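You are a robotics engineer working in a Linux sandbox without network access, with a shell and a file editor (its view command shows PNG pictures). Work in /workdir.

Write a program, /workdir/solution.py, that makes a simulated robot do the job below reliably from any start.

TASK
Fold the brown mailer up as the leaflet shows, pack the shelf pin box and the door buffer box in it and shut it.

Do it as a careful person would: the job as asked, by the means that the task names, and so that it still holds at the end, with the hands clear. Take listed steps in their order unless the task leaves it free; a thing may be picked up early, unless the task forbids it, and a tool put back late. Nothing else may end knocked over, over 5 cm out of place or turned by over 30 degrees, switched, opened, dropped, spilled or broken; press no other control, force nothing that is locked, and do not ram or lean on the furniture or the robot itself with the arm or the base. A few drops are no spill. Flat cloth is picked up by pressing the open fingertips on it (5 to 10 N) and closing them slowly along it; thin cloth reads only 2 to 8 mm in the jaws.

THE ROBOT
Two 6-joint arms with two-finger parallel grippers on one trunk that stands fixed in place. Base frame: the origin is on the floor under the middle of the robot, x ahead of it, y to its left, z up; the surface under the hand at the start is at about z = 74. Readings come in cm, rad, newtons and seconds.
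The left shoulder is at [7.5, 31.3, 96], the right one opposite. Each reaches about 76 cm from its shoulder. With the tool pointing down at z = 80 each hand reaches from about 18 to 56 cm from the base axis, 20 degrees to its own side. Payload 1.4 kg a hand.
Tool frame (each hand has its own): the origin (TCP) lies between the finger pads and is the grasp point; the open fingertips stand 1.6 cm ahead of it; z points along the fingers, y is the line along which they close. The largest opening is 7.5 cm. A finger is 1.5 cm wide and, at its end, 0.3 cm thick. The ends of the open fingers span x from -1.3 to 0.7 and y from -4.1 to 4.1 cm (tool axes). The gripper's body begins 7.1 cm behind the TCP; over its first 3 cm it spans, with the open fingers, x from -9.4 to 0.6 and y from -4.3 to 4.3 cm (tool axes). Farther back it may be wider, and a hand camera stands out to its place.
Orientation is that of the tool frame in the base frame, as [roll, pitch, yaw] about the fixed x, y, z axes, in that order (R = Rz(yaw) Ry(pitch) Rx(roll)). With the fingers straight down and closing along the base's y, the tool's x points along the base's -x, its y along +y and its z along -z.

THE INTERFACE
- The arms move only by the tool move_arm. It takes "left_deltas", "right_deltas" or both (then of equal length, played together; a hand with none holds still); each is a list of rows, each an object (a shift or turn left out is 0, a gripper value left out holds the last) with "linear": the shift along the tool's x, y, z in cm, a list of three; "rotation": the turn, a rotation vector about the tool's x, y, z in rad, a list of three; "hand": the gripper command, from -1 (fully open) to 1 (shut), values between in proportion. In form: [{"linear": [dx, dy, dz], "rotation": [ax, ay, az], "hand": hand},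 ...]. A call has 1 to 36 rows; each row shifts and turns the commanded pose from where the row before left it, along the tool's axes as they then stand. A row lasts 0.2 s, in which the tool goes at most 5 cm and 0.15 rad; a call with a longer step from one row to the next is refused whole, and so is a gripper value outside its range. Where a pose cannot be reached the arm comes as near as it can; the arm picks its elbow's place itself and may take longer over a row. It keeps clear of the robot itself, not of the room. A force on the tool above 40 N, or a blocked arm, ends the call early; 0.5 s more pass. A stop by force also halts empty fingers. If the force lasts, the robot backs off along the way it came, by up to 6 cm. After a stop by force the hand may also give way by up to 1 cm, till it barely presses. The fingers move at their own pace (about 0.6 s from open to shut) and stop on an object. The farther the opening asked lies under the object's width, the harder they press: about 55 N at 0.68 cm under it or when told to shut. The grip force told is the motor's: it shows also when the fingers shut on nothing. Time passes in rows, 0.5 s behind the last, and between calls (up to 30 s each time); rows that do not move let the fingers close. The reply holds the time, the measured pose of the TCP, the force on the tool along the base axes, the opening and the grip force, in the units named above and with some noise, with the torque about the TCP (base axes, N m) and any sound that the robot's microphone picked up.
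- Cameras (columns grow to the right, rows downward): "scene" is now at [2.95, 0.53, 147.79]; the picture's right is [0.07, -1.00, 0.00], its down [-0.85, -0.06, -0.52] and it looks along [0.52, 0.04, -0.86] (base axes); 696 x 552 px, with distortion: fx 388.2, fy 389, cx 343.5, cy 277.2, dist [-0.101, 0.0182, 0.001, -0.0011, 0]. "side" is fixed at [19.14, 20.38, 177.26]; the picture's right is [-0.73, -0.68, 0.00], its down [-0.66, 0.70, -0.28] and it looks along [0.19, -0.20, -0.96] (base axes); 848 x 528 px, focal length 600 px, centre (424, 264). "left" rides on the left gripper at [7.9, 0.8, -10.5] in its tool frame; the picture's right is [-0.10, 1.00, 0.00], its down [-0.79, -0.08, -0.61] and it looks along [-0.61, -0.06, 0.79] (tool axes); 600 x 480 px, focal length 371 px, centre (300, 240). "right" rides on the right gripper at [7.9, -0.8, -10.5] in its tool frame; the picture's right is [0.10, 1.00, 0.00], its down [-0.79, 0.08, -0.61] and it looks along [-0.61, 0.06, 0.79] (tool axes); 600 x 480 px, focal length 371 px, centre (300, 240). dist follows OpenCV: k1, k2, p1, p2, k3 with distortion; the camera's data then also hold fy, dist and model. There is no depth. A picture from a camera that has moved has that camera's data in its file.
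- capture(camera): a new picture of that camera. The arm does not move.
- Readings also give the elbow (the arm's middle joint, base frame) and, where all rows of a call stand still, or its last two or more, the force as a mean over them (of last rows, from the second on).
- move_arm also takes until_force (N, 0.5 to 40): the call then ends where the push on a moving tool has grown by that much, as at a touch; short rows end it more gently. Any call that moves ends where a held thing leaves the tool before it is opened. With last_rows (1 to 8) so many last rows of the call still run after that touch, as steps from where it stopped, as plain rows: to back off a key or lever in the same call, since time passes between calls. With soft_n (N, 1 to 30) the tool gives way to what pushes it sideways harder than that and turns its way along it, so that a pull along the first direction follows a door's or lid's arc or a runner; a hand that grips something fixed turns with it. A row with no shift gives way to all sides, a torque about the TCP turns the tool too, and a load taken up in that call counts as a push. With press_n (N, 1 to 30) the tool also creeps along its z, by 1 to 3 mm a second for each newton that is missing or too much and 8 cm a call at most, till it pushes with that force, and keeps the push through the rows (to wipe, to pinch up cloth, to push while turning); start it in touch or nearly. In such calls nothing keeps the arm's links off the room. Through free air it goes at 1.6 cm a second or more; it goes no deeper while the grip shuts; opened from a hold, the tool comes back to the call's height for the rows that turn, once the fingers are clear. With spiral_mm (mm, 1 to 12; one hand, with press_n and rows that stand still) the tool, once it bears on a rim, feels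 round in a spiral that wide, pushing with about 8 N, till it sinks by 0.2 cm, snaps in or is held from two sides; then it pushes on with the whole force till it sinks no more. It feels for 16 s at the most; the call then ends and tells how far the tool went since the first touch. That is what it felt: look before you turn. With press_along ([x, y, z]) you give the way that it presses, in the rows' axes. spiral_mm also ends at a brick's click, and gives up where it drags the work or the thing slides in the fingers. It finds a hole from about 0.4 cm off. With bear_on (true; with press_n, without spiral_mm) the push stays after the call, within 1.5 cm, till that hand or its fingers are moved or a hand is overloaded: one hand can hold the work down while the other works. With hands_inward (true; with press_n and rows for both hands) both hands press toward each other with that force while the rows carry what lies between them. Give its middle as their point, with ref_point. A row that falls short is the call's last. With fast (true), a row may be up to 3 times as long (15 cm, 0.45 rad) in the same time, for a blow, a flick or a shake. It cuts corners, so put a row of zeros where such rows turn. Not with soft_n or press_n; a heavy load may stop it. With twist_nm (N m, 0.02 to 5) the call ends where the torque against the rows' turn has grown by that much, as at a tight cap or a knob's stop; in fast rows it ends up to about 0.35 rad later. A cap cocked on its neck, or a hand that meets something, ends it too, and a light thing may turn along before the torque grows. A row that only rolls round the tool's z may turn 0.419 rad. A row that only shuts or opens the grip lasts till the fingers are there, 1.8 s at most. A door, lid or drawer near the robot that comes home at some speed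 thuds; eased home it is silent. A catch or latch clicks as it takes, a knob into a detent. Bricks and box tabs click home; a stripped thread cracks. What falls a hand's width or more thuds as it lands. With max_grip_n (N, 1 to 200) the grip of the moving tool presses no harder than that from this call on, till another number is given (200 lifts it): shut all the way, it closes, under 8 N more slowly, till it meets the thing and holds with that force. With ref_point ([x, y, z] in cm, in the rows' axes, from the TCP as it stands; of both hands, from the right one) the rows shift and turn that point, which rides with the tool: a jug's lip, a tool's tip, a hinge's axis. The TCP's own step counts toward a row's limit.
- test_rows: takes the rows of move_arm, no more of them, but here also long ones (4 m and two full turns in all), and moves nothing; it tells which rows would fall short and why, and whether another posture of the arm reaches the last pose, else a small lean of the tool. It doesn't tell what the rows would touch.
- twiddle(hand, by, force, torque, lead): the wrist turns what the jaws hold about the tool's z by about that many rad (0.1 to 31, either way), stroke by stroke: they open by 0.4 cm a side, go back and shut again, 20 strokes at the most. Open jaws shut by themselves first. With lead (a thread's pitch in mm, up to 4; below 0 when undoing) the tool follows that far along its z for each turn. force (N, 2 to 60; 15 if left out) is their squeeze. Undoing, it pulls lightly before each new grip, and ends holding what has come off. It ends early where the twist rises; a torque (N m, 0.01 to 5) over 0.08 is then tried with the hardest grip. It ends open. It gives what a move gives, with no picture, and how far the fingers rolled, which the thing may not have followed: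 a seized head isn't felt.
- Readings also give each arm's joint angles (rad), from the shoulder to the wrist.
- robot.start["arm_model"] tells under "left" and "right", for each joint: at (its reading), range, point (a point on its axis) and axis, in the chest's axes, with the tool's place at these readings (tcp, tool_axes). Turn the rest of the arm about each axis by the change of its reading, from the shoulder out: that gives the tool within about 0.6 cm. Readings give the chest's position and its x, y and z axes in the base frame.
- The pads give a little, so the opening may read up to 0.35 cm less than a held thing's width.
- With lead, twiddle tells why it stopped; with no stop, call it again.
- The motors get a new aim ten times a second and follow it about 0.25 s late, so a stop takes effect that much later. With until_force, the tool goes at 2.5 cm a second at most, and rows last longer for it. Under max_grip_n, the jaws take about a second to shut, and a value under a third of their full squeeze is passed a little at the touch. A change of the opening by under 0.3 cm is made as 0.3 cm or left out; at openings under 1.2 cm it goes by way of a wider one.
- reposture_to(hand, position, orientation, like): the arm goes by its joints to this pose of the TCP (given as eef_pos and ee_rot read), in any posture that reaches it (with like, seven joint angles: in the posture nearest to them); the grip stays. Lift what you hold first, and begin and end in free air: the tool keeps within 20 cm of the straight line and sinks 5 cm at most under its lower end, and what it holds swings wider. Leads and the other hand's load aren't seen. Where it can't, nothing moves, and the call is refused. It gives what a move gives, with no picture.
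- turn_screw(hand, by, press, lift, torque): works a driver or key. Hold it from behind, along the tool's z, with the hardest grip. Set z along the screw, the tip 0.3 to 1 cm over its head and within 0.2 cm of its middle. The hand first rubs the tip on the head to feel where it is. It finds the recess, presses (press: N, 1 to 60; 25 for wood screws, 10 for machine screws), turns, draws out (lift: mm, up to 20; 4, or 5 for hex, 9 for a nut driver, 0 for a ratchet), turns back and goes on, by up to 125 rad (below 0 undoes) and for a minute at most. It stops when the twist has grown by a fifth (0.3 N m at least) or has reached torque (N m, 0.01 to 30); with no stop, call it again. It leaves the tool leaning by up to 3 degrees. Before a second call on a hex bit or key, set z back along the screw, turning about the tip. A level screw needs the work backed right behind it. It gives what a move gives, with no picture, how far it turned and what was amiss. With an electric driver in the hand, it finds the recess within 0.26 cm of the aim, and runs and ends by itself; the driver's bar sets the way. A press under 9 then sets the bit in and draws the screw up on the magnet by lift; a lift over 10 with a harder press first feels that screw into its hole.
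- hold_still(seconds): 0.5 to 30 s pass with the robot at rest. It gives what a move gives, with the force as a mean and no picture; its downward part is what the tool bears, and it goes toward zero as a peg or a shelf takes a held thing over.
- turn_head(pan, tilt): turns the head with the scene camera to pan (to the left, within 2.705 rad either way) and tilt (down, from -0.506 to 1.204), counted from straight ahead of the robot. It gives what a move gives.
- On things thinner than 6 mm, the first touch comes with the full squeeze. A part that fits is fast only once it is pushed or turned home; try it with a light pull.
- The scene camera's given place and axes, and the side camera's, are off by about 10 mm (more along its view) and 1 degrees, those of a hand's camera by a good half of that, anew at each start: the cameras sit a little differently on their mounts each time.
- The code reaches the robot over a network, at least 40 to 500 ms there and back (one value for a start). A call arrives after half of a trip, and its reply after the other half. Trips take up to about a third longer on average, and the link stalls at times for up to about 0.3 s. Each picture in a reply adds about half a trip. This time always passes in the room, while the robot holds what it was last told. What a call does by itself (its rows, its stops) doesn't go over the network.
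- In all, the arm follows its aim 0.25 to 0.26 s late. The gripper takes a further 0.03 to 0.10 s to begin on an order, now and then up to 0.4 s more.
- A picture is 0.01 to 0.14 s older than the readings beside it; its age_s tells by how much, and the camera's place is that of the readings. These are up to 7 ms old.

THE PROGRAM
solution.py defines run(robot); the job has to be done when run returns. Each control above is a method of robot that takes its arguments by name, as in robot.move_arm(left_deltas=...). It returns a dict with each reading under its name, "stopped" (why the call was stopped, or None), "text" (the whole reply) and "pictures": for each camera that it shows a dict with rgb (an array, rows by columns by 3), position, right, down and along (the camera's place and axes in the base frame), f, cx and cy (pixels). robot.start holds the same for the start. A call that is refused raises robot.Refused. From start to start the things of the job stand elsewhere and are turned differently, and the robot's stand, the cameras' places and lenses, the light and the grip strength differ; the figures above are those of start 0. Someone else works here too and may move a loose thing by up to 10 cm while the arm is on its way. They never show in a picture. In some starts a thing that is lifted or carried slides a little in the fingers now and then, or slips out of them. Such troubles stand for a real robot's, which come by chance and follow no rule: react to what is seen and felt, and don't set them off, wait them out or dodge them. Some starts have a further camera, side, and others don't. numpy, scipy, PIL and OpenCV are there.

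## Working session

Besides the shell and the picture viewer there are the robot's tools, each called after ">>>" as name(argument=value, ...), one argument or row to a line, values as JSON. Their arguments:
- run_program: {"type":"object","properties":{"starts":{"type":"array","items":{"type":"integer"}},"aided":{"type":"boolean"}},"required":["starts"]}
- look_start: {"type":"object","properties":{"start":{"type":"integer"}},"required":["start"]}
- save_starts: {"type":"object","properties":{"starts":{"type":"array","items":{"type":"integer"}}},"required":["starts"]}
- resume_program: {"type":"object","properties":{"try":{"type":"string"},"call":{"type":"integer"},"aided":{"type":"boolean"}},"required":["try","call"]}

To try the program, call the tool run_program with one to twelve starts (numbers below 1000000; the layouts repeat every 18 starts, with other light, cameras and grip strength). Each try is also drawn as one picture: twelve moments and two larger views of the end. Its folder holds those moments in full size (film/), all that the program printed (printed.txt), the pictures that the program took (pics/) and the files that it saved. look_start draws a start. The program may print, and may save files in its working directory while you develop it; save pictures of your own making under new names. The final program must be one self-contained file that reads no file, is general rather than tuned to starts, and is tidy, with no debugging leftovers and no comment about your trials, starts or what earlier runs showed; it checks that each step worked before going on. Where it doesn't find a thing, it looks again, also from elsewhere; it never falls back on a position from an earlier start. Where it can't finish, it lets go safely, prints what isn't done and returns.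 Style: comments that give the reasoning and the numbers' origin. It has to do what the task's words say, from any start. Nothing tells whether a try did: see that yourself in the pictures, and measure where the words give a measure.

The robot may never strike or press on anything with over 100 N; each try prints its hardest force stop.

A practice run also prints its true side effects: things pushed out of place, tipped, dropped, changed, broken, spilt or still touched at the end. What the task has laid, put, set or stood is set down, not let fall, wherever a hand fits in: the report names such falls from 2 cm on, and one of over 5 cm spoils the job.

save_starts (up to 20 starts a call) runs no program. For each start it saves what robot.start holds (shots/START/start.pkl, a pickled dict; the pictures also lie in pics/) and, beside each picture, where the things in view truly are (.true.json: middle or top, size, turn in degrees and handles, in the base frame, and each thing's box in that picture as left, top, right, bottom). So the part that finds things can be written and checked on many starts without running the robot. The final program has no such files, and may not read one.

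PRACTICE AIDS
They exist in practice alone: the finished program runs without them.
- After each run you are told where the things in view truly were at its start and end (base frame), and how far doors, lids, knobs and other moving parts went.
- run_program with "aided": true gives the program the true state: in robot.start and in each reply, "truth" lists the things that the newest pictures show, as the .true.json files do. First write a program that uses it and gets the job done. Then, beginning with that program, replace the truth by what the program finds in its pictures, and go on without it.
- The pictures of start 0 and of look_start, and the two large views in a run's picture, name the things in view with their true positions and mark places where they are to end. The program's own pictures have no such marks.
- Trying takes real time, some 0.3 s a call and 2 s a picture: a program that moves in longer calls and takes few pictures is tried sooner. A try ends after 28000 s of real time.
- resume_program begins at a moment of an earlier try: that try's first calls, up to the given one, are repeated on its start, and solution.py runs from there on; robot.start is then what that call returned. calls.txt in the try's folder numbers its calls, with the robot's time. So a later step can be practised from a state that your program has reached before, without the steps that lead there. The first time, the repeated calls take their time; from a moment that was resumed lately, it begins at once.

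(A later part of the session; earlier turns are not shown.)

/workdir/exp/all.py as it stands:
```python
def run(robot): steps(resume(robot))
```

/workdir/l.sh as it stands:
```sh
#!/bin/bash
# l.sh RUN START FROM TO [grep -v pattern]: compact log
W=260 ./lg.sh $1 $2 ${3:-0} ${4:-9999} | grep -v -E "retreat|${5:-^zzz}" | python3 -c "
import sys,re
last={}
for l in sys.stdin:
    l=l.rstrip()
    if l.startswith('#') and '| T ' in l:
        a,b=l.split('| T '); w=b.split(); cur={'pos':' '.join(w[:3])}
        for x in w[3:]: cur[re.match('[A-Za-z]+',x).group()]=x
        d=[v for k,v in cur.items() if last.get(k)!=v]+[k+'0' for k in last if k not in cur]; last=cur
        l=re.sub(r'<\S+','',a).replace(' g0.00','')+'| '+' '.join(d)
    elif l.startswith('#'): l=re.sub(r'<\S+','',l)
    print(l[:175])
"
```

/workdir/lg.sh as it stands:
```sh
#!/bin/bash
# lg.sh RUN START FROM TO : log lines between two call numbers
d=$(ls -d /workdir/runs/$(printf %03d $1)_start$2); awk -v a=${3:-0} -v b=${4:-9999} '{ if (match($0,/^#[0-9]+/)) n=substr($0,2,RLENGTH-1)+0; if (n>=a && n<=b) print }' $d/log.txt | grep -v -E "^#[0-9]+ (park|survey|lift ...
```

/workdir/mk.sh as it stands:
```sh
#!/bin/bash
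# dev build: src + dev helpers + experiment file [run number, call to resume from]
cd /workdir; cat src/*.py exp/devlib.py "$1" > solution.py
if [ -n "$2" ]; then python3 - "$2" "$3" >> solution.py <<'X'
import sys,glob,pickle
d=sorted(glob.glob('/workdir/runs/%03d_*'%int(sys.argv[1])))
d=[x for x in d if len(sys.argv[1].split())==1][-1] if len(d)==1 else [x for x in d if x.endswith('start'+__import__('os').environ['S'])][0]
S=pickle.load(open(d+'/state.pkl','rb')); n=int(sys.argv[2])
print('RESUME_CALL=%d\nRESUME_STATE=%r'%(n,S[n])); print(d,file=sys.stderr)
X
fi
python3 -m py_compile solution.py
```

```bash
cd /workdir && ./l.sh 70 26 178 300 "pinch|wait|press" | cut -c1-150 | head -64
```

```text
STEP set the front wall upright #179 t528 T 41.6 1.6 -91 f72 b60 l-41 E91,84,89,83 W0,19 s[34.9, 41.4, 74.9]165 d[37.7, -39.8, 74.9]173
  LOOK 41.8 0.6 -92 f71 b60 l-40 E86,85,85,85 W0,18 | T 41.6 1.6 -91 f72 b60 l-41 E91,84,89,83 W0,19
#182 hold_by_front r 10.9,-10.1,21.0 e0.1,-0.4,-0.1 F-1,3,1 g3.98 | 41.6 1.6 -91 f72 b60 l-41 E91,84,89,83 W0,19
#185 shut r 6.7,-8.2,3.9 e0.2,-0.3,0.1 F2,-1,0 g0.25 | 41.5 1.6 -91 f70
#186 hold_by_front r 6.5,-8.0,4.0 e-0.0,-0.2,0.2 F1,-1,15 g0.25 | 
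#187 right_front_wall r 6.5,-6.9,4.0 e-0.0,-0.1,0.0 F-1,0,13 g0.25 | 41.6 1.7 -91 f87
#188 let_go r 6.7,-7.2,3.9 e0.2,-0.5,-0.1 F1,-1,-1 g3.95 | f86
#189 let_go r 11.7,-7.3,10.1 e0.3,-0.3,-0.2 F-1,0,-2 g3.95 | 
#190 inspect l -45.1,-21.4,24.7 e-0.4,0.0,-0.3 F-2,2,1 g7.50 | 
#191 inspect r 11.0,-0.5,15.1 e0.0,-0.5,0.1 F4,-5,-1 g7.45 | 
  INSPECT front 86.9(86.0)
STEP fold the right side over and click it home #193 t559 T 41.6 1.7 -91 f86 b60 l-41 E91,84,89,83 W0,19 s[34.9, 41.4, 74.9]165 d[37.7, -39.8, 74.9]17
  LOOK 41.9 0.8 -92 f87 b61 l-41 E86,85,85,85 W0,18 | T 41.6 1.7 -91 f86 b60 l-41 E91,84,89,83 W0,19
#198 shut l -10.8,5.0,4.7 e-0.0,0.1,-0.1 F-1,-3,1 g0.22 | 41.4 2.0 -93 E91,87,89,83
#199 hold_by_ear l -10.6,2.7,3.1 e0.1,-0.2,-0.3 F-3,-5,12 g0.22 | 41.3 1.9 -92 b90
#200 raise_side l -11.3,2.6,3.0 e-0.0,-0.2,-0.3 F1,3,-0 g0.22 | 41.3 2.0 -91 E91,86,89,83 L7,-0,0 tilt7
#201 raise_side r 26.3,-0.2,7.8 e0.1,-0.7,0.1 F-0,-3,2 | 
#202 raise_side r 22.6,-0.1,0.5 e-0.1,-0.6,-0.2 F0,0,-0 | 
#203 raise_side l -10.7,2.8,3.1 e0.1,-0.1,-0.2 F-3,-4,12 g0.22 r 21.7,-0.2,2.4 e-0.2,-0.7,0.2 F3,3,-3 | 41.4 1.9 -91 E91,87,89,83 R14,8,7 L0 tilt0
#204 raise_side r 14.0,-0.1,10.6 e-0.3,-0.6,-0.0 F3,-4,1 g5.52 | 41.3 2.0 -92 E91,87,89,89 R83,8,7
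#205 curl_side r 9.2,-0.1,3.5 e-0.3,-0.6,0.4 F-1,2,4 g2.94 | 41.1 2.2 -93 E91,89,93,90 R90,99,45
#206 snap_tabs r 9.7,-0.2,3.5 e-0.3,-0.7,-0.1 F-1,4,-0 g1.57 | 41.1 2.3 -93 E91,89,90,90 R89,86,80
#207 snap_tabs r 10.5,-0.1,3.6 e0.1,-0.6,0.0 F3,-3,0 g0.87 | 41.1 1.8 -93 b89 E91,88,90,90 R90,76,104
#208 snap_tabs r 10.5,-0.3,3.5 e0.1,-0.8,-0.1 F-1,2,0 g2.58 | R90,77,102
#209 snap_tabs r 10.7,-0.2,2.8 e0.3,-0.7,-0.2 F-3,4,-1 g2.58 | 
#210 snap_tabs r 10.6,-0.1,2.9 e0.2,-0.6,-0.1 F-1,0,2 g1.09 | 41.1 1.7 -93 R90,78,101
   TEXT 211 heard: click, click
#211 snap_tabs r 10.4,-0.1,2.9 e0.0,-0.6,-0.1 F1,1,1 g0.95 | 41.2 1.8 -92 E91,87,90,90 R90,81,99
#212 snap_tabs r 10.5,-0.1,2.9 e0.1,-0.6,-0.1 F1,2,2 g0.95 | 
#213 snap_tabs r 10.6,-0.4,2.4 e0.2,-0.9,0.2 F2,-0,29 g0.92 | R90,82,99
#214 snap_tabs r 10.4,-0.1,3.4 e-0.0,-0.6,-0.2 F-3,2,-2 g2.60 | R90,81,98
#215 let_go r 10.5,-0.1,3.4 e0.1,-0.6,-0.2 F-2,2,-1 g3.02 | 
#216 let_go r 10.4,-2.1,11.0 e-0.0,-0.6,-0.3 F1,-2,-2 g3.02 | 
#217 let_go l -10.8,2.9,3.1 e-0.1,0.0,-0.2 F0,2,-2 g3.02 | E91,85,90,90
#218 let_go l -11.0,-0.7,6.5 e-0.1,0.2,-0.1 F1,3,-3 g3.02 | f88
STEP fold the left side over and click it home #220 t634 T 41.2 1.8 -92 f88 b89 l-41 E91,85,90,90 R90,81,98 W0,19 s[34.9, 41.4, 74.9]165 d[37.7, -39.8
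  LOOK 41.6 0.9 -94 f90 b91 l-43 E86,86,90,90 R90,80,100 W0,18 | T 41.2 1.8 -92 f88 b89 l-41 E91,85,90,90 R90,81,98 W0,19
#225 shut r 10.5,-0.0,3.6 e0.1,-0.5,-0.0 F1,-0,1 g0.90 | 41.3 2.0 -92 E90,84,90,90 R90,82,99
#227 hold_by_side r 10.5,0.0,3.5 e0.1,-0.5,-0.1 F1,-5,14 g0.90 | 
#228 raise_side r 11.0,0.0,3.6 e0.1,-0.5,-0.0 F-2,0,6 g0.90 | 41.3 1.9 -93 tilt8
#229 raise_side l -26.5,0.4,7.6 e-0.3,-0.1,-0.1 F-1,1,1 | 
#230 raise_side l -23.0,0.4,0.3 e-0.3,-0.1,-0.4 F-1,3,-2 | 41.4 1.9 -93
#231 raise_side r 10.4,-0.1,3.5 e-0.0,-0.6,-0.1 F2,-2,13 g0.90 l -22.0,0.5,2.0 e-0.1,-0.0,-0.2 F-3,3,-2 | 41.3 1.9 -92 L12,8,7 tilt0
#232 raise_side l -14.1,0.4,10.5 e0.2,-0.1,-0.1 F-2,-5,1 g5.52 | E90,89,90,90 L84,8,7
#233 curl_side l -9.6,0.6,3.5 e-0.1,0.1,0.3 F-0,-1,5 g3.00 | E90,90,90,90 L90,99,47 R90,82,98
#234 snap_tabs l -10.1,0.5,3.6 e-0.1,0.0,-0.0 F0,3,1 g1.65 | L89,86,80
#235 snap_tabs l -10.7,0.4,3.6 e-0.3,-0.1,-0.0 F-3,-3,-0 g0.87 | 41.3 2.1 -92 b88 L90,74,107
#236 snap_tabs l -10.7,0.4,3.6 e-0.3,-0.1,-0.0 F0,-1,-0 g2.55 | L90,76,103
#237 snap_tabs l -10.7,0.4,2.8 e-0.3,-0.1,-0.2 F1,1,-0 g2.55 | L90,77,102
#238 snap_tabs l -10.7,0.4,2.9 e-0.3,-0.1,-0.1 F1,-4,0 g1.06 | 41.3 2.2 -92 L90,78,102
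   TEXT 239 heard: click, click
#239 snap_tabs l -10.7,0.4,2.9 e-0.3,-0.1,-0.1 F0,5,1 g0.95 | 41.3 2.1 -92 f89 b89 L90,80,100 R90,83,98
#240 snap_tabs l -10.7,0.4,2.9 e-0.3,-0.1,-0.1 F0,4,1 g0.95 | 
#241 snap_tabs l -10.8,0.0,2.3 e-0.4,-0.5,0.1 F-2,-2,27 g0.92 | L90,81,100
#242 snap_tabs l -10.6,0.4,3.5 e-0.2,-0.1,-0.1 F2,3,0 g2.58 | L90,81,98
#243 let_go l -10.8,0.2,3.4 e-0.4,-0.3,-0.2 F1,-0,-2 g3.00 | 
#244 let_go l -10.8,-1.7,11.2 e-0.4,-0.1,-0.1 F-1,1,-3 g3.00 | 
#245 let_go r 10.4,0.0,3.5 e-0.0,-0.5,-0.1 F-1,-1,1 g3.00 | R90,82,97
#246 let_go r 10.4,-1.3,8.2 e0.0,-0.5,-0.3 F1,0,-2 g3.00 | 
STEP seat the tabs #248 t709 T 41.3 2.1 -92 f89 b89 l-41 E90,90,90,90 L90,81,98 R90,82,97 W0,19 s[34.9, 41.4, 74.9]165 d[37.7, -39.8, 74.9]173
  LOOK 41.7 1.1 -93 f90 b90 l-42 E90,90,90,90 L90,80,100 R90,80,100 W0,18 | T 41.3 2.1 -92 f89 b89 l-41 E90,90,90,90 L90,81,98 R90,82,97 W0,19
END [] #261 t742 T 41.3 2.1 -92 f89 b89 l-41 E90,90,90,90 L90,90,90 R90,90,89 W0,19 s[34.9, 41.4, 74.9]165 d[37.7, -39.8, 74.9]173
```

```bash
cd /workdir && ./mk.sh exp/all.py; cat > sum.sh <<'E'
#!/bin/bash
# sum.sh RUN : one block per start with troubles, inspections and the end
for d in /workdir/runs/$(printf %03d $1)_*; do echo "== $(basename $d) $(grep INSPECT $d/log.txt | sed -E 's/ *INSPECT//; s/ (left|right) (back|front) ear [^ ]*//g; s/ tuck [^ ]*//; s/\.[0-9]//g; s/front /f/; s/lid /l/' | tr -d '\n')"; grep -E "Trouble|TEXT|^END" $d/log.txt | grep -v "heard: click, click" | cut -c1-230; done
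E
chmod +x sum.sh
```

```text
(no output)
```

>>> run_program(
  starts=[1005,2014,30005,4015,510,777,100,140],
  aided=true,
)

```text
start 1005: the program ran to its end; ended at 1032 s after 392 calls; force stops 0; side effects: none; picture: runs/071_start1005/film.png
truly, at the start (base frame, cm): brown mailer middle [25.6, -3.6, 74.1], turned -101.0 degrees; shelf pin box middle [40.7, 26.9, 74.9], turned 158.0 degrees; brown mailer inside top [26.0, -3.7, 74.3], turned -101.0 degrees; door buffer box middle [54.3, -32.7, 74.9], turned 11.0 degrees; brown mailer left wall top middle [28.9, 13.6, 74.1], turned to 0.0 degrees (shut 90.0, open 0.0); brown mailer left outer wall middle [28.3, 10.2, 74.1], turned to 0.0 degrees (shut 90.0, open 0.0); brown mailer left inner wall middle [29.6, 17.0, 74.1], turned to 0.0 degrees (shut 90.0, open 0.0); brown mailer left back ear middle [37.7, 7.8, 74.1], turned to 0.0 degrees (shut 90.0, open 0.0); brown mailer left front ear middle [18.7, 11.5, 74.1], turned to -0.0 degrees (shut 90.0, open 0.0); brown mailer back wall middle [35.2, -5.5, 74.1], turned to -0.0 degrees (shut 90.0, open 0.0); brown mailer left lid wing middle [47.1, 4.5, 74.1], turned to 0.0 degrees (shut 90.0, open 0.0); brown mailer front wall middle [16.0, -1.7, 74.1], turned to 0.0 degrees (shut 90.0, open 0.0); brown mailer lid middle [44.7, -7.3, 74.1], turned to -0.0 degrees (shut 90.0, open 0.0); brown mailer right inner wall middle [21.6, -24.1, 74.1], turned to 0.0 degrees (shut 90.0, open 0.0); brown mailer right outer wall middle [22.9, -17.3, 74.1], turned to 0.0 degrees (shut 90.0, open 0.0); brown mailer right back ear middle [32.5, -18.7, 74.1], turned to 0.0 degrees (shut 90.0, open 0.0)
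truly, at the end (base frame, cm): brown mailer middle [42.7, 1.1, 74.1], turned -82.0 degrees; shelf pin box middle [42.5, 5.6, 75.2], turned 97.0 degrees; brown mailer inside top [43.1, 1.1, 74.3], turned -82.0 degrees; door buffer box middle [43.1, -3.5, 75.2], turned 97.0 degrees; brown mailer left wall top middle [41.3, 11.5, 80.4], turned to 90.7 degrees (shut 90.0, open 0.0)
truly, parts that move: brown mailer left wall top turns from 90 (shut) to 0 (open) degrees: 0 at the start, -0.1 to 98.7 on the way, 90.7 at the end; brown mailer left outer wall turns from 90 (shut) to 0 (open) degrees: 0 at the start, 0 to 90.4 on the way, 89.6 at the end; brown mailer left inner wall turns from 90 (shut) to 0 (open) degrees: 0 at the start, 0 to 109.1 on the way, 88.6 at the end; brown mailer left back ear turns from 90 (shut) to 0 (open) degrees: 0 at the start, -2.9 to 143.3 on the way, 89.6 at the end; brown mailer left front ear turns from 90 (shut) to 0 (open) degrees: -0 at the start, -27.9 to 150.2 on the way, 89.6 at the end; brown mailer back wall turns from 90 (shut) to 0 (open) degrees: -0 at the start, -0 to 135.9 on the way, 91 at the end; brown mailer left lid wing turns from 90 (shut) to 0 (open) degrees: 0 at the start, 0 to 172 on the way, 98.7 at the end; brown mailer front wall turns from 90 (shut) to 0 (open) degrees: 0 at the start, 0 to 146.8 on the way, 89.4 at the end

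start 2014: the program ran to its end; ended at 1010 s after 396 calls; force stops 0; side effects: none; picture: runs/071_start2014/film.png
truly, at the start (base frame, cm): brown mailer middle [35.1, -3.2, 74.1], turned -76.0 degrees; shelf pin box middle [34.5, 32.6, 74.9], turned -167.0 degrees; brown mailer inside top [35.5, -3.1, 74.3], turned -76.0 degrees; door buffer box middle [50.1, -38.7, 74.9], turned -131.0 degrees; brown mailer right front ear middle [28.9, -18.6, 74.1], turned to -0.0 degrees (shut 90.0, open 0.0); brown mailer right outer wall middle [38.4, -16.8, 74.1], turned to 0.0 degrees (shut 90.0, open 0.0); brown mailer front wall middle [25.6, -5.5, 74.1], turned to 0.0 degrees (shut 90.0, open 0.0); brown mailer left front ear middle [22.6, 7.6, 74.1], turned to -0.0 degrees (shut 90.0, open 0.0); brown mailer right wall top middle [39.3, -20.2, 74.1], turned to 0.0 degrees (shut 90.0, open 0.0); brown mailer left outer wall middle [31.8, 10.4, 74.1], turned to 0.0 degrees (shut 90.0, open 0.0); brown mailer left wall top middle [31.0, 13.8, 74.1], turned to 0.0 degrees (shut 90.0, open 0.0); brown mailer right inner wall middle [40.1, -23.6, 74.1], turned to 0.0 degrees (shut 90.0, open 0.0); brown mailer left inner wall middle [30.2, 17.1, 74.1], turned to 0.0 degrees (shut 90.0, open 0.0); brown mailer right back ear middle [47.7, -14.1, 74.1], turned to 0.0 degrees (shut 90.0, open 0.0); brown mailer left back ear middle [41.4, 12.1, 74.1], turned to 0.0 degrees (shut 90.0, open 0.0); brown mailer back wall middle [44.7, -0.9, 74.1], turned to -0.0 degrees (shut 90.0, open 0.0)
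truly, at the end (base frame, cm): brown mailer middle [41.1, 0.3, 74.1], turned -88.0 degrees; shelf pin box middle [41.3, 5.0, 75.2], turned 91.0 degrees; brown mailer inside top [41.5, 0.4, 74.3], turned -88.0 degrees; door buffer box middle [40.9, -4.0, 75.2], turned -88.0 degrees; brown mailer left wall top middle [40.7, 10.8, 80.5], turned to 90.0 degrees (shut 90.0, open 0.0); brown mailer left front ear middle [37.0, 10.7, 77.2], turned to 89.6 degrees (shut 90.0, open 0.0)
truly, parts that move: brown mailer right front ear turns from 90 (shut) to 0 (open) degrees: -0 at the start, -21.8 to 151.8 on the way, 89.6 at the end; brown mailer right outer wall turns from 90 (shut) to 0 (open) degrees: 0 at the start, 0 to 90.4 on the way, 89.6 at the end; brown mailer front wall turns from 90 (shut) to 0 (open) degrees: 0 at the start, 0 to 144.2 on the way, 89.4 at the end; brown mailer left front ear turns from 90 (shut) to 0 (open) degrees: -0 at the start, -21.8 to 152.2 on the way, 89.6 at the end; brown mailer right wall top turns from 90 (shut) to 0 (open) degrees: 0 at the start, -0.1 to 99.1 on the way, 91.1 at the end; brown mailer left outer wall turns from 90 (shut) to 0 (open) degrees: 0 at the start, 0 to 90.4 on the way, 89.6 at the end; brown mailer left wall top turns from 90 (shut) to 0 (open) degrees: 0 at the start, -0.1 to 99.3 on the way, 90 at the end; brown mailer right inner wall turns from 90 (shut) to 0 (open) degrees: 0 at the start, 0 to 110.5 on the way, 88.2 at the end
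Trouble while trying to move the two small boxes out of the way: the fingertip missed the shelf pin box

start 30005: the program ran to its end; ended at 938 s after 330 calls; force stops 0; side effects: none; picture: runs/071_start30005/film.png
truly, at the start (base frame, cm): brown mailer middle [31.5, -2.2, 74.1], turned -59.0 degrees; shelf pin box middle [46.4, 26.7, 74.9], turned -2.0 degrees; brown mailer inside top [31.8, -2.0, 74.3], turned -59.0 degrees; door buffer box middle [64.1, -38.9, 74.9], turned -102.0 degrees; brown mailer left back ear middle [32.9, 14.3, 74.1], turned to 0.0 degrees (shut 90.0, open 0.0); brown mailer back wall middle [39.9, 2.8, 74.1], turned to -0.0 degrees (shut 90.0, open 0.0); brown mailer left outer wall middle [24.3, 9.9, 74.1], turned to 0.0 degrees (shut 90.0, open 0.0); brown mailer left wall top middle [22.5, 12.9, 74.1], turned to 0.0 degrees (shut 90.0, open 0.0); brown mailer left lid wing middle [42.2, 18.2, 74.1], turned to 0.0 degrees (shut 90.0, open 0.0); brown mailer left inner wall middle [20.8, 15.8, 74.1], turned to 0.0 degrees (shut 90.0, open 0.0); brown mailer lid middle [48.2, 7.7, 74.1], turned to -0.0 degrees (shut 90.0, open 0.0); brown mailer left front ear middle [16.3, 4.5, 74.1], turned to -0.0 degrees (shut 90.0, open 0.0); brown mailer front wall middle [23.0, -7.2, 74.1], turned to 0.0 degrees (shut 90.0, open 0.0); brown mailer right back ear middle [46.6, -8.9, 74.1], turned to 0.0 degrees (shut 90.0, open 0.0); brown mailer right outer wall middle [38.6, -14.2, 74.1], turned to 0.0 degrees (shut 90.0, open 0.0); brown mailer tuck flap middle [56.2, 12.4, 74.1], turned to -0.0 degrees (shut 90.0, open 0.0)
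truly, at the end (base frame, cm): brown mailer middle [44.5, 2.0, 74.1], turned -100.0 degrees; shelf pin box middle [44.8, 5.9, 75.2], turned -99.0 degrees; brown mailer inside top [44.9, 1.9, 74.3], turned -100.0 degrees; door buffer box middle [43.6, -2.4, 75.2], turned -99.0 degrees; brown mailer left front ear middle [42.6, 12.9, 77.2], turned to 89.6 degrees (shut 90.0, open 0.0)
truly, parts that move: brown mailer left back ear turns from 90 (shut) to 0 (open) degrees: 0 at the start, -6.9 to 143.6 on the way, 89.6 at the end; brown mailer back wall turns from 90 (shut) to 0 (open) degrees: -0 at the start, -0 to 138.2 on the way, 89.2 at the end; brown mailer left outer wall turns from 90 (shut) to 0 (open) degrees: 0 at the start, 0 to 90.4 on the way, 89.6 at the end; brown mailer left wall top turns from 90 (shut) to 0 (open) degrees: 0 at the start, -0.1 to 99 on the way, 92.3 at the end; brown mailer left lid wing turns from 90 (shut) to 0 (open) degrees: 0 at the start, 0 to 0 on the way, 0 at the end; brown mailer left inner wall turns from 90 (shut) to 0 (open) degrees: 0 at the start, 0 to 109.1 on the way, 87.1 at the end; brown mailer lid turns from 90 (shut) to 0 (open) degrees: -0 at the start, -73.5 to 2.3 on the way, -41 at the end; brown mailer left front ear turns from 90 (shut) to 0 (open) degrees: -0 at the start, -18 to 153.1 on the way, 89.6 at the end
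Trouble while trying to fold in the lid's left wing: the left hand can't reach [57.7 17.5 88.3]
Trouble while trying to fold in the lid's left wing: the left hand can't reach [57.8 17.4 88.3]
Trouble while trying to fold in the lid's left wing: the left hand can't reach [58.1 17.2 88.2]

start 4015: the program ran to its end; ended at 751 s after 289 calls; force stops 2, the hardest at 40 N; side effects: none; picture: runs/071_start4015/film.png
truly, at the start (base frame, cm): brown mailer middle [28.6, 3.6, 74.1], turned -65.0 degrees; shelf pin box middle [39.4, 36.8, 74.9], turned -160.0 degrees; brown mailer inside top [28.9, 3.8, 74.3], turned -65.0 degrees; door buffer box middle [43.1, -24.3, 74.9], turned 171.0 degrees; brown mailer right front ear middle [25.6, -12.7, 74.1], turned to -0.0 degrees (shut 90.0, open 0.0); brown mailer front wall middle [19.7, -0.6, 74.1], turned to 0.0 degrees (shut 90.0, open 0.0); brown mailer right outer wall middle [34.5, -9.0, 74.1], turned to 0.0 degrees (shut 90.0, open 0.0); brown mailer right wall top middle [36.0, -12.2, 74.1], turned to 0.0 degrees (shut 90.0, open 0.0); brown mailer right inner wall middle [37.5, -15.3, 74.1], turned to 0.0 degrees (shut 90.0, open 0.0); brown mailer right back ear middle [43.1, -4.4, 74.1], turned to 0.0 degrees (shut 90.0, open 0.0); brown mailer back wall middle [37.4, 7.8, 74.1], turned to -0.0 degrees (shut 90.0, open 0.0); brown mailer left front ear middle [14.0, 11.7, 74.1], turned to -0.0 degrees (shut 90.0, open 0.0); brown mailer left outer wall middle [22.6, 16.3, 74.1], turned to 0.0 degrees (shut 90.0, open 0.0); brown mailer left wall top middle [21.1, 19.4, 74.1], turned to 0.0 degrees (shut 90.0, open 0.0); brown mailer right lid wing middle [51.4, 1.1, 74.1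], turned to 0.0 degrees (shut 90.0, open 0.0); brown mailer left back ear middle [31.5, 19.9, 74.1], turned to 0.0 degrees (shut 90.0, open 0.0)
truly, at the end (base frame, cm): brown mailer middle [41.2, 0.2, 74.1], turned -96.0 degrees; shelf pin box middle [39.4, 36.8, 74.9], turned -160.0 degrees; brown mailer inside top [41.6, 0.1, 74.3], turned -96.0 degrees; door buffer box middle [37.2, -39.9, 74.9], turned 166.0 degrees; brown mailer left inner wall middle [42.9, 17.3, 82.0], turned to 1.3 degrees (shut 90.0, open 0.0); brown mailer left wall top middle [42.7, 15.2, 79.3], turned to 1.3 degrees (shut 90.0, open 0.0); brown mailer right wall top middle [40.1, -10.3, 80.5], turned to 77.6 degrees (shut 90.0, open 0.0); brown mailer right front ear middle [36.4, -9.9, 77.3], turned to 89.6 degrees (shut 90.0, open 0.0)
truly, parts that move: brown mailer right front ear turns from 90 (shut) to 0 (open) degrees: -0 at the start, -24.2 to 150.8 on the way, 89.6 at the end; brown mailer front wall turns from 90 (shut) to 0 (open) degrees: 0 at the start, 0 to 145 on the way, 88.1 at the end; brown mailer right outer wall turns from 90 (shut) to 0 (open) degrees: 0 at the start, 0 to 90.4 on the way, 89.7 at the end; brown mailer right wall top turns from 90 (shut) to 0 (open) degrees: 0 at the start, -0.1 to 98.6 on the way, 77.6 at the end; brown mailer right inner wall turns from 90 (shut) to 0 (open) degrees: 0 at the start, 0 to 109.8 on the way, 101.6 at the end; brown mailer right back ear turns from 90 (shut) to 0 (open) degrees: 0 at the start, -20.8 to 142.6 on the way, 89.6 at the end; brown mailer back wall turns from 90 (shut) to 0 (open) degrees: -0 at the start, -0 to 143.8 on the way, 88.2 at the end; brown mailer left front ear turns from 90 (shut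) to 0 (open) degrees: -0 at the start, -24.2 to 154.8 on the way, 91.7 at the end
Trouble while trying to fold the right side over and click it home: stopped in row 20 (left hand): the force on the tool passed its limit at 40 N (the readings are from after the stop); the commanded pose is now the measured one
Trouble while trying to fold the left side over and click it home: the left side is not between the fingers
Trouble while trying to fold the left side over and click it home: the left side is not between the fingers
Trouble while trying to fold the left side over and click it home: stopped in row 5 (left hand): the force on the tool passed its limit at 40 N (the readings are from after the stop); the commanded pose is now the measured one

start 510: the program ran to its end; ended at 1250 s after 439 calls; force stops 0; side effects: none; picture: runs/071_start510/film.png
truly, at the start (base frame, cm): brown mailer middle [43.3, -4.9, 74.1], turned 108.0 degrees; shelf pin box middle [27.4, 28.9, 74.9], turned 1.0 degrees; brown mailer inside top [42.9, -5.0, 74.3], turned 108.0 degrees; door buffer box middle [62.9, -28.6, 74.9], turned -90.0 degrees; brown mailer right back ear middle [29.9, 4.9, 74.1], turned to 0.0 degrees (shut 90.0, open 0.0); brown mailer right lid wing middle [20.9, 0.5, 74.1], turned to 0.0 degrees (shut 90.0, open 0.0); brown mailer right wall top middle [37.9, 11.7, 74.1], turned to 0.0 degrees (shut 90.0, open 0.0); brown mailer right inner wall middle [36.8, 15.0, 74.1], turned to 0.0 degrees (shut 90.0, open 0.0); brown mailer right outer wall middle [39.0, 8.4, 74.1], turned to 0.0 degrees (shut 90.0, open 0.0); brown mailer back wall middle [34.0, -7.9, 74.1], turned to -0.0 degrees (shut 90.0, open 0.0); brown mailer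 lid middle [24.8, -10.9, 74.1], turned to 0.0 degrees (shut 90.0, open 0.0); brown mailer right front ear middle [48.3, 10.9, 74.1], turned to -0.0 degrees (shut 90.0, open 0.0); brown mailer tuck flap middle [16.0, -13.8, 74.1], turned to -0.0 degrees (shut 90.0, open 0.0); brown mailer front wall middle [52.6, -1.8, 74.1], turned to 0.0 degrees (shut 90.0, open 0.0); brown mailer left lid wing middle [28.4, -22.4, 74.1], turned to 0.0 degrees (shut 90.0, open 0.0); brown mailer left back ear middle [38.3, -20.7, 74.1], turned to 0.0 degrees (shut 90.0, open 0.0)
truly, at the end (base frame, cm): brown mailer middle [40.7, -0.6, 74.1], turned -89.0 degrees; shelf pin box middle [40.6, 3.1, 75.2], turned -89.0 degrees; brown mailer inside top [41.1, -0.6, 74.3], turned -89.0 degrees; door buffer box middle [40.5, -5.2, 75.2], turned 91.0 degrees; brown mailer left wall top middle [40.5, 9.9, 80.4], turned to 90.6 degrees (shut 90.0, open 0.0); brown mailer left front ear middle [36.8, 9.8, 77.2], turned to 89.6 degrees (shut 90.0, open 0.0)
truly, parts that move: brown mailer right back ear turns from 90 (shut) to 0 (open) degrees: 0 at the start, -9.3 to 140.9 on the way, 89.6 at the end; brown mailer right lid wing turns from 90 (shut) to 0 (open) degrees: 0 at the start, 0 to 172 on the way, 99.7 at the end; brown mailer right wall top turns from 90 (shut) to 0 (open) degrees: 0 at the start, -0.1 to 98.9 on the way, 90.2 at the end; brown mailer right inner wall turns from 90 (shut) to 0 (open) degrees: 0 at the start, 0 to 103.8 on the way, 89.1 at the end; brown mailer right outer wall turns from 90 (shut) to 0 (open) degrees: 0 at the start, 0 to 90.4 on the way, 89.6 at the end; brown mailer back wall turns from 90 (shut) to 0 (open) degrees: -0 at the start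, -0 to 139.3 on the way, 90.9 at the end; brown mailer lid turns from 90 (shut) to 0 (open) degrees: 0 at the start, -76.3 to 91.1 on the way, 91.1 at the end; brown mailer right front ear turns from 90 (shut) to 0 (open) degrees: -0 at the start, -25.9 to 146.6 on the way, 89.6 at the end

start 777: the program ran to its end; ended at 712 s after 248 calls; force stops 0; side effects: none; picture: runs/071_start777/film.png
truly, at the start (base frame, cm): brown mailer middle [44.5, 13.1, 74.1], turned -78.0 degrees; shelf pin box middle [53.0, 47.8, 74.9], turned 116.0 degrees; brown mailer inside top [44.9, 13.2, 74.3], turned -78.0 degrees; door buffer box middle [44.9, -29.7, 74.9], turned -117.0 degrees; brown mailer left front ear middle [32.3, 24.3, 74.1], turned to -0.0 degrees (shut 90.0, open 0.0); brown mailer left outer wall middle [41.6, 26.8, 74.1], turned to 0.0 degrees (shut 90.0, open 0.0); brown mailer left wall top middle [40.9, 30.2, 74.1], turned to 0.0 degrees (shut 90.0, open 0.0); brown mailer left inner wall middle [40.2, 33.6, 74.1], turned to 0.0 degrees (shut 90.0, open 0.0); brown mailer front wall middle [35.0, 11.1, 74.1], turned to 0.0 degrees (shut 90.0, open 0.0); brown mailer left back ear middle [51.2, 28.3, 74.1], turned to 0.0 degrees (shut 90.0, open 0.0); brown mailer back wall middle [54.2, 15.2, 74.1], turned to -0.0 degrees (shut 90.0, open 0.0); brown mailer right front ear middle [37.9, -2.1, 74.1], turned to -0.0 degrees (shut 90.0, open 0.0); brown mailer right outer wall middle [47.5, -0.6, 74.1], turned to 0.0 degrees (shut 90.0, open 0.0); brown mailer left lid wing middle [61.2, 29.0, 74.1], turned to 0.0 degrees (shut 90.0, open 0.0); brown mailer right wall top middle [48.2, -4.0, 74.1], turned to 0.0 degrees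 (shut 90.0, open 0.0); brown mailer lid middle [63.6, 17.2, 74.1], turned to -0.0 degrees (shut 90.0, open 0.0)
truly, at the end (base frame, cm): brown mailer middle [43.2, 2.4, 74.1], turned -96.0 degrees; shelf pin box middle [37.5, 39.9, 74.9], turned 114.0 degrees; brown mailer inside top [43.6, 2.4, 74.3], turned -96.0 degrees; door buffer box middle [37.0, -40.4, 74.9], turned -121.0 degrees; brown mailer left inner wall middle [45.3, 23.2, 74.3], turned to 0.1 degrees (shut 90.0, open 0.0); brown mailer right inner wall middle [41.3, -17.7, 76.9], turned to -0.5 degrees (shut 90.0, open 0.0); brown mailer left wall top middle [45.0, 19.8, 74.2], turned to -0.1 degrees (shut 90.0, open 0.0); brown mailer left front ear middle [40.4, 13.2, 77.4], turned to 90.5 degrees (shut 90.0, open 0.0); brown mailer right wall top middle [41.5, -14.9, 75.0], turned to 28.5 degrees (shut 90.0, open 0.0); brown mailer left outer wall middle [44.6, 16.4, 74.2], turned to 0.7 degrees (shut 90.0, open 0.0)
truly, parts that move: brown mailer left front ear turns from 90 (shut) to 0 (open) degrees: -0 at the start, -25.7 to 154 on the way, 90.5 at the end; brown mailer left outer wall turns from 90 (shut) to 0 (open) degrees: 0 at the start, 0 to 6.9 on the way, 0.7 at the end; brown mailer left wall top turns from 90 (shut) to 0 (open) degrees: 0 at the start, -0.1 to 0 on the way, -0.1 at the end; brown mailer left inner wall turns from 90 (shut) to 0 (open) degrees: 0 at the start, 0 to 0.1 on the way, 0.1 at the end; brown mailer front wall turns from 90 (shut) to 0 (open) degrees: 0 at the start, 0 to 145.6 on the way, 85.8 at the end; brown mailer left back ear turns from 90 (shut) to 0 (open) degrees: 0 at the start, -22.8 to 144.8 on the way, 86.2 at the end; brown mailer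 back wall turns from 90 (shut) to 0 (open) degrees: -0 at the start, -0 to 144.6 on the way, 77 at the end; brown mailer right front ear turns from 90 (shut) to 0 (open) degrees: -0 at the start, -25.7 to 146.9 on the way, 87.3 at the end
Trouble while trying to fold the right side over and click it home: the right side is not between the fingers
Trouble while trying to fold the right side over and click it home: the right side is not between the fingers
Trouble while trying to fold the right side over and click it home: the right side is not between the fingers

start 100: the program ran to its end; ended at 695 s after 249 calls; force stops 0; side effects: none; picture: runs/071_start100/film.png
truly, at the start (base frame, cm): brown mailer middle [42.7, 14.4, 74.1], turned -114.0 degrees; shelf pin box middle [60.9, 42.1, 74.9], turned 161.0 degrees; brown mailer inside top [43.1, 14.3, 74.3], turned -114.0 degrees; door buffer box middle [36.4, -20.1, 74.9], turned 111.0 degrees; brown mailer right inner wall middle [34.2, -4.7, 74.1], turned to 0.0 degrees (shut 90.0, open 0.0); brown mailer right wall top middle [35.6, -1.5, 74.1], turned to 0.0 degrees (shut 90.0, open 0.0); brown mailer right front ear middle [28.4, 6.1, 74.1], turned to -0.0 degrees (shut 90.0, open 0.0); brown mailer right outer wall middle [37.0, 1.6, 74.1], turned to 0.0 degrees (shut 90.0, open 0.0); brown mailer right back ear middle [46.1, -1.8, 74.1], turned to 0.0 degrees (shut 90.0, open 0.0); brown mailer front wall middle [33.8, 18.4, 74.1], turned to 0.0 degrees (shut 90.0, open 0.0); brown mailer back wall middle [51.7, 10.4, 74.1], turned to -0.0 degrees (shut 90.0, open 0.0); brown mailer right lid wing middle [55.7, -4.6, 74.1], turned to 0.0 degrees (shut 90.0, open 0.0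); brown mailer left front ear middle [39.4, 30.7, 74.1], turned to -0.0 degrees (shut 90.0, open 0.0); brown mailer lid middle [60.5, 6.5, 74.1], turned to -0.0 degrees (shut 90.0, open 0.0); brown mailer left outer wall middle [48.4, 27.2, 74.1], turned to 0.0 degrees (shut 90.0, open 0.0); brown mailer left inner wall middle [51.2, 33.5, 74.1], turned to 0.0 degrees (shut 90.0, open 0.0)
truly, at the end (base frame, cm): brown mailer middle [41.2, 1.7, 74.1], turned -94.0 degrees; shelf pin box middle [36.4, 40.8, 74.9], turned 162.0 degrees; brown mailer inside top [41.6, 1.6, 74.3], turned -94.0 degrees; door buffer box middle [37.8, -40.5, 74.9], turned 105.0 degrees; brown mailer right inner wall middle [39.6, -18.6, 76.6], turned to -0.7 degrees (shut 90.0, open 0.0); brown mailer left inner wall middle [42.8, 22.5, 74.3], turned to 0.0 degrees (shut 90.0, open 0.0); brown mailer left wall top middle [42.5, 19.1, 74.2], turned to -0.0 degrees (shut 90.0, open 0.0); brown mailer right wall top middle [39.8, -15.7, 74.8], turned to 29.8 degrees (shut 90.0, open 0.0); brown mailer left front ear middle [38.1, 12.3, 77.4], turned to 92.5 degrees (shut 90.0, open 0.0)
truly, parts that move: brown mailer right inner wall turns from 90 (shut) to 0 (open) degrees: 0 at the start, -1 to 7.4 on the way, -0.7 at the end; brown mailer right wall top turns from 90 (shut) to 0 (open) degrees: 0 at the start, -0.1 to 30.3 on the way, 29.8 at the end; brown mailer right front ear turns from 90 (shut) to 0 (open) degrees: -0 at the start, -21.5 to 147.7 on the way, 80.6 at the end; brown mailer right outer wall turns from 90 (shut) to 0 (open) degrees: 0 at the start, 0 to 15.9 on the way, 3.9 at the end; brown mailer right back ear turns from 90 (shut) to 0 (open) degrees: 0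 at the start, -18 to 129 on the way, 76.3 at the end; brown mailer front wall turns from 90 (shut) to 0 (open) degrees: 0 at the start, 0 to 144.1 on the way, 85.6 at the end; brown mailer back wall turns from 90 (shut) to 0 (open) degrees: -0 at the start, -0 to 142.8 on the way, 75.8 at the end; brown mailer right lid wing turns from 90 (shut) to 0 (open) degrees: 0 at the start, 0 to 35 on the way, 14.6 at the end
Trouble while trying to fold the right side over and click it home: the right side is not between the fingers
Trouble while trying to fold the right side over and click it home: the right side is not between the fingers
Trouble while trying to fold the right side over and click it home: the right side is not between the fingers

start 140: the program ran to its end; ended at 1058 s after 408 calls; force stops 0; side effects: none; picture: runs/071_start140/film.png
truly, at the start (base frame, cm): brown mailer middle [44.7, -1.2, 74.1], turned -120.0 degrees; shelf pin box middle [39.1, 25.2, 74.9], turned -150.0 degrees; brown mailer inside top [45.0, -1.4, 74.3], turned -120.0 degrees; door buffer box middle [52.2, -43.8, 74.9], turned -13.0 degrees; brown mailer front wall middle [36.2, 3.8, 74.1], turned to 0.0 degrees (shut 90.0, open 0.0); brown mailer right front ear middle [29.5, -7.9, 74.1], turned to -0.0 degrees (shut 90.0, open 0.0); brown mailer left front ear middle [43.2, 15.4, 74.1], turned to -0.0 degrees (shut 90.0, open 0.0); brown mailer right outer wall middle [37.6, -13.2, 74.1], turned to 0.0 degrees (shut 90.0, open 0.0); brown mailer left outer wall middle [51.8, 10.9, 74.1], turned to 0.0 degrees (shut 90.0, open 0.0); brown mailer right wall top middle [35.8, -16.2, 74.1], turned to 0.0 degrees (shut 90.0, open 0.0); brown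 mailer left wall top middle [53.5, 13.9, 74.1], turned to 0.0 degrees (shut 90.0, open 0.0); brown mailer right inner wall middle [34.1, -19.2, 74.1], turned to 0.0 degrees (shut 90.0, open 0.0); brown mailer left inner wall middle [55.3, 16.9, 74.1], turned to 0.0 degrees (shut 90.0, open 0.0); brown mailer back wall middle [53.1, -6.2, 74.1], turned to -0.0 degrees (shut 90.0, open 0.0); brown mailer right back ear middle [46.2, -17.7, 74.1], turned to 0.0 degrees (shut 90.0, open 0.0); brown mailer left back ear middle [59.8, 5.5, 74.1], turned to 0.0 degrees (shut 90.0, open 0.0)
truly, at the end (base frame, cm): brown mailer middle [43.9, -0.8, 74.1], turned -84.0 degrees; shelf pin box middle [43.7, 3.6, 75.2], turned 95.0 degrees; brown mailer inside top [44.3, -0.8, 74.3], turned -84.0 degrees; door buffer box middle [44.7, -5.6, 75.2], turned 96.0 degrees
truly, parts that move: brown mailer front wall turns from 90 (shut) to 0 (open) degrees: 0 at the start, 0 to 144.6 on the way, 89.4 at the end; brown mailer right front ear turns from 90 (shut) to 0 (open) degrees: -0 at the start, -22.9 to 141.5 on the way, 89.6 at the end; brown mailer left front ear turns from 90 (shut) to 0 (open) degrees: -0 at the start, -22.9 to 149.3 on the way, 89.6 at the end; brown mailer right outer wall turns from 90 (shut) to 0 (open) degrees: 0 at the start, 0 to 90.4 on the way, 89.6 at the end; brown mailer left outer wall turns from 90 (shut) to 0 (open) degrees: 0 at the start, 0 to 90.4 on the way, 89.6 at the end; brown mailer right wall top turns from 90 (shut) to 0 (open) degrees: 0 at the start, -0.1 to 97.8 on the way, 89.5 at the end; brown mailer left wall top turns from 90 (shut) to 0 (open) degrees: 0 at the start, -0.1 to 98.2 on the way, 89.6 at the end; brown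 mailer right inner wall turns from 90 (shut) to 0 (open) degrees: 0 at the start, 0 to 107.1 on the way, 89.9 at the end
```

```bash
cd /workdir && ./sum.sh 71
```

```text
== 071_start100  f87(85) f76(74) f73(74) f87(86)
Trouble while trying to fold the right side over and click it home: the right side is not between the fingers
Trouble while trying to fold the right side over and click it home: the right side is not between the fingers
Trouble while trying to fold the right side over and click it home: the right side is not between the fingers
END ['fold the right side over and click it home', 'fold the left side over and click it home', 'seat the tabs', 'pack the shelf pin box', 'pack the door buffer box', "fold in the lid's left wing", "fold in the lid's right wing", 
== 071_start1005  f88(87) f76(77) f74(76) f84(86) l53(52) l71(71) l88(91)
END [] #392 t1032 T 42.7 1.1 -82 f89 b91 l91 t88 E90,90,90,90 L90,91,89 R90,90,89 W99,98 s[42.5, 5.6, 75.2]97 d[43.1, -3.5, 75.2]97
== 071_start140  f87(86) f76(75) f74(74) f87(86) l53(52) l72(72) l88(91)
END [] #408 t1058 T 43.9 -0.8 -84 f89 b91 l91 t88 E90,90,90,90 L90,90,90 R90,90,90 W99,99 s[43.7, 3.6, 75.2]95 d[44.7, -5.6, 75.2]96
== 071_start2014  f86(86) f74(75) f75(74) f86(86) l52(51) l70(70) l88(91)
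Trouble while trying to move the two small boxes out of the way: the fingertip missed the shelf pin box
END [] #396 t1010 T 41.1 0.3 -88 f89 b91 l91 t89 E90,90,90,90 L90,90,89 R90,91,88 W99,99 s[41.3, 5.0, 75.2]91 d[40.9, -4.0, 75.2]-88
== 071_start30005  f84(85) f74(75) f73(74) f85(85)
Trouble while trying to fold in the lid's left wing: the left hand can't reach [57.7 17.5 88.3]
Trouble while trying to fold in the lid's left wing: the left hand can't reach [57.8 17.4 88.3]
Trouble while trying to fold in the lid's left wing: the left hand can't reach [58.1 17.2 88.2]
END ["fold in the lid's left wing", "fold in the lid's right wing", "fold in the lid's tuck", 'shut the lid'] #330 t938 T 44.5 2.0 -100 f90 b89 l-41 E90,90,90,90 L90,92,87 R90,90,89 W0,20 s[44.8, 5.9, 75.2]-99 d[43.6, -2.4, 75.2]-
== 071_start4015  f87(86) f76(75) f72(74) f87(86)
   TEXT 190 stopped in row 20 (left hand): the force on the tool passed its limit at 40 N (the readings are from after the stop); the commanded pose is now the measured one
Trouble while trying to fold the right side over and click it home: stopped in row 20 (left hand): the force on the tool passed its limit at 40 N (the readings are from after the stop); the commanded pose is now the measured one
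Trouble while trying to fold the left side over and click it home: the left side is not between the fingers
Trouble while trying to fold the left side over and click it home: the left side is not between the fingers
   TEXT 279 stopped in row 5 (left hand): the force on the tool passed its limit at 40 N (the readings are from after the stop); the commanded pose is now the measured one
Trouble while trying to fold the left side over and click it home: stopped in row 5 (left hand): the force on the tool passed its limit at 40 N (the readings are from after the stop); the commanded pose is now the measured one
END ['fold the left side over and click it home', 'seat the tabs', 'pack the shelf pin box', 'pack the door buffer box', "fold in the lid's left wing", "fold in the lid's right wing", "fold in the lid's tuck", 'shut the lid'] #289
== 071_start510  f87(86) f77(76) f76(74) f85(87) l53(53) l70(71) l84(91)
END [] #439 t1250 T 40.7 -0.6 -89 f90 b91 l91 t88 E90,90,90,90 L90,91,89 R90,90,89 W100,100 s[40.6, 3.1, 75.2]-89 d[40.5, -5.2, 75.2]91
== 071_start777  f87(86) f77(76) f74(75) f86(85)
Trouble while trying to fold the right side over and click it home: the right side is not between the fingers
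Trouble while trying to fold the right side over and click it home: the right side is not between the fingers
Trouble while trying to fold the right side over and click it home: the right side is not between the fingers
END ['fold the right side over and click it home', 'fold the left side over and click it home', 'seat the tabs', 'pack the shelf pin box', 'pack the door buffer box', "fold in the lid's left wing", "fold in the lid's right wing", 
```

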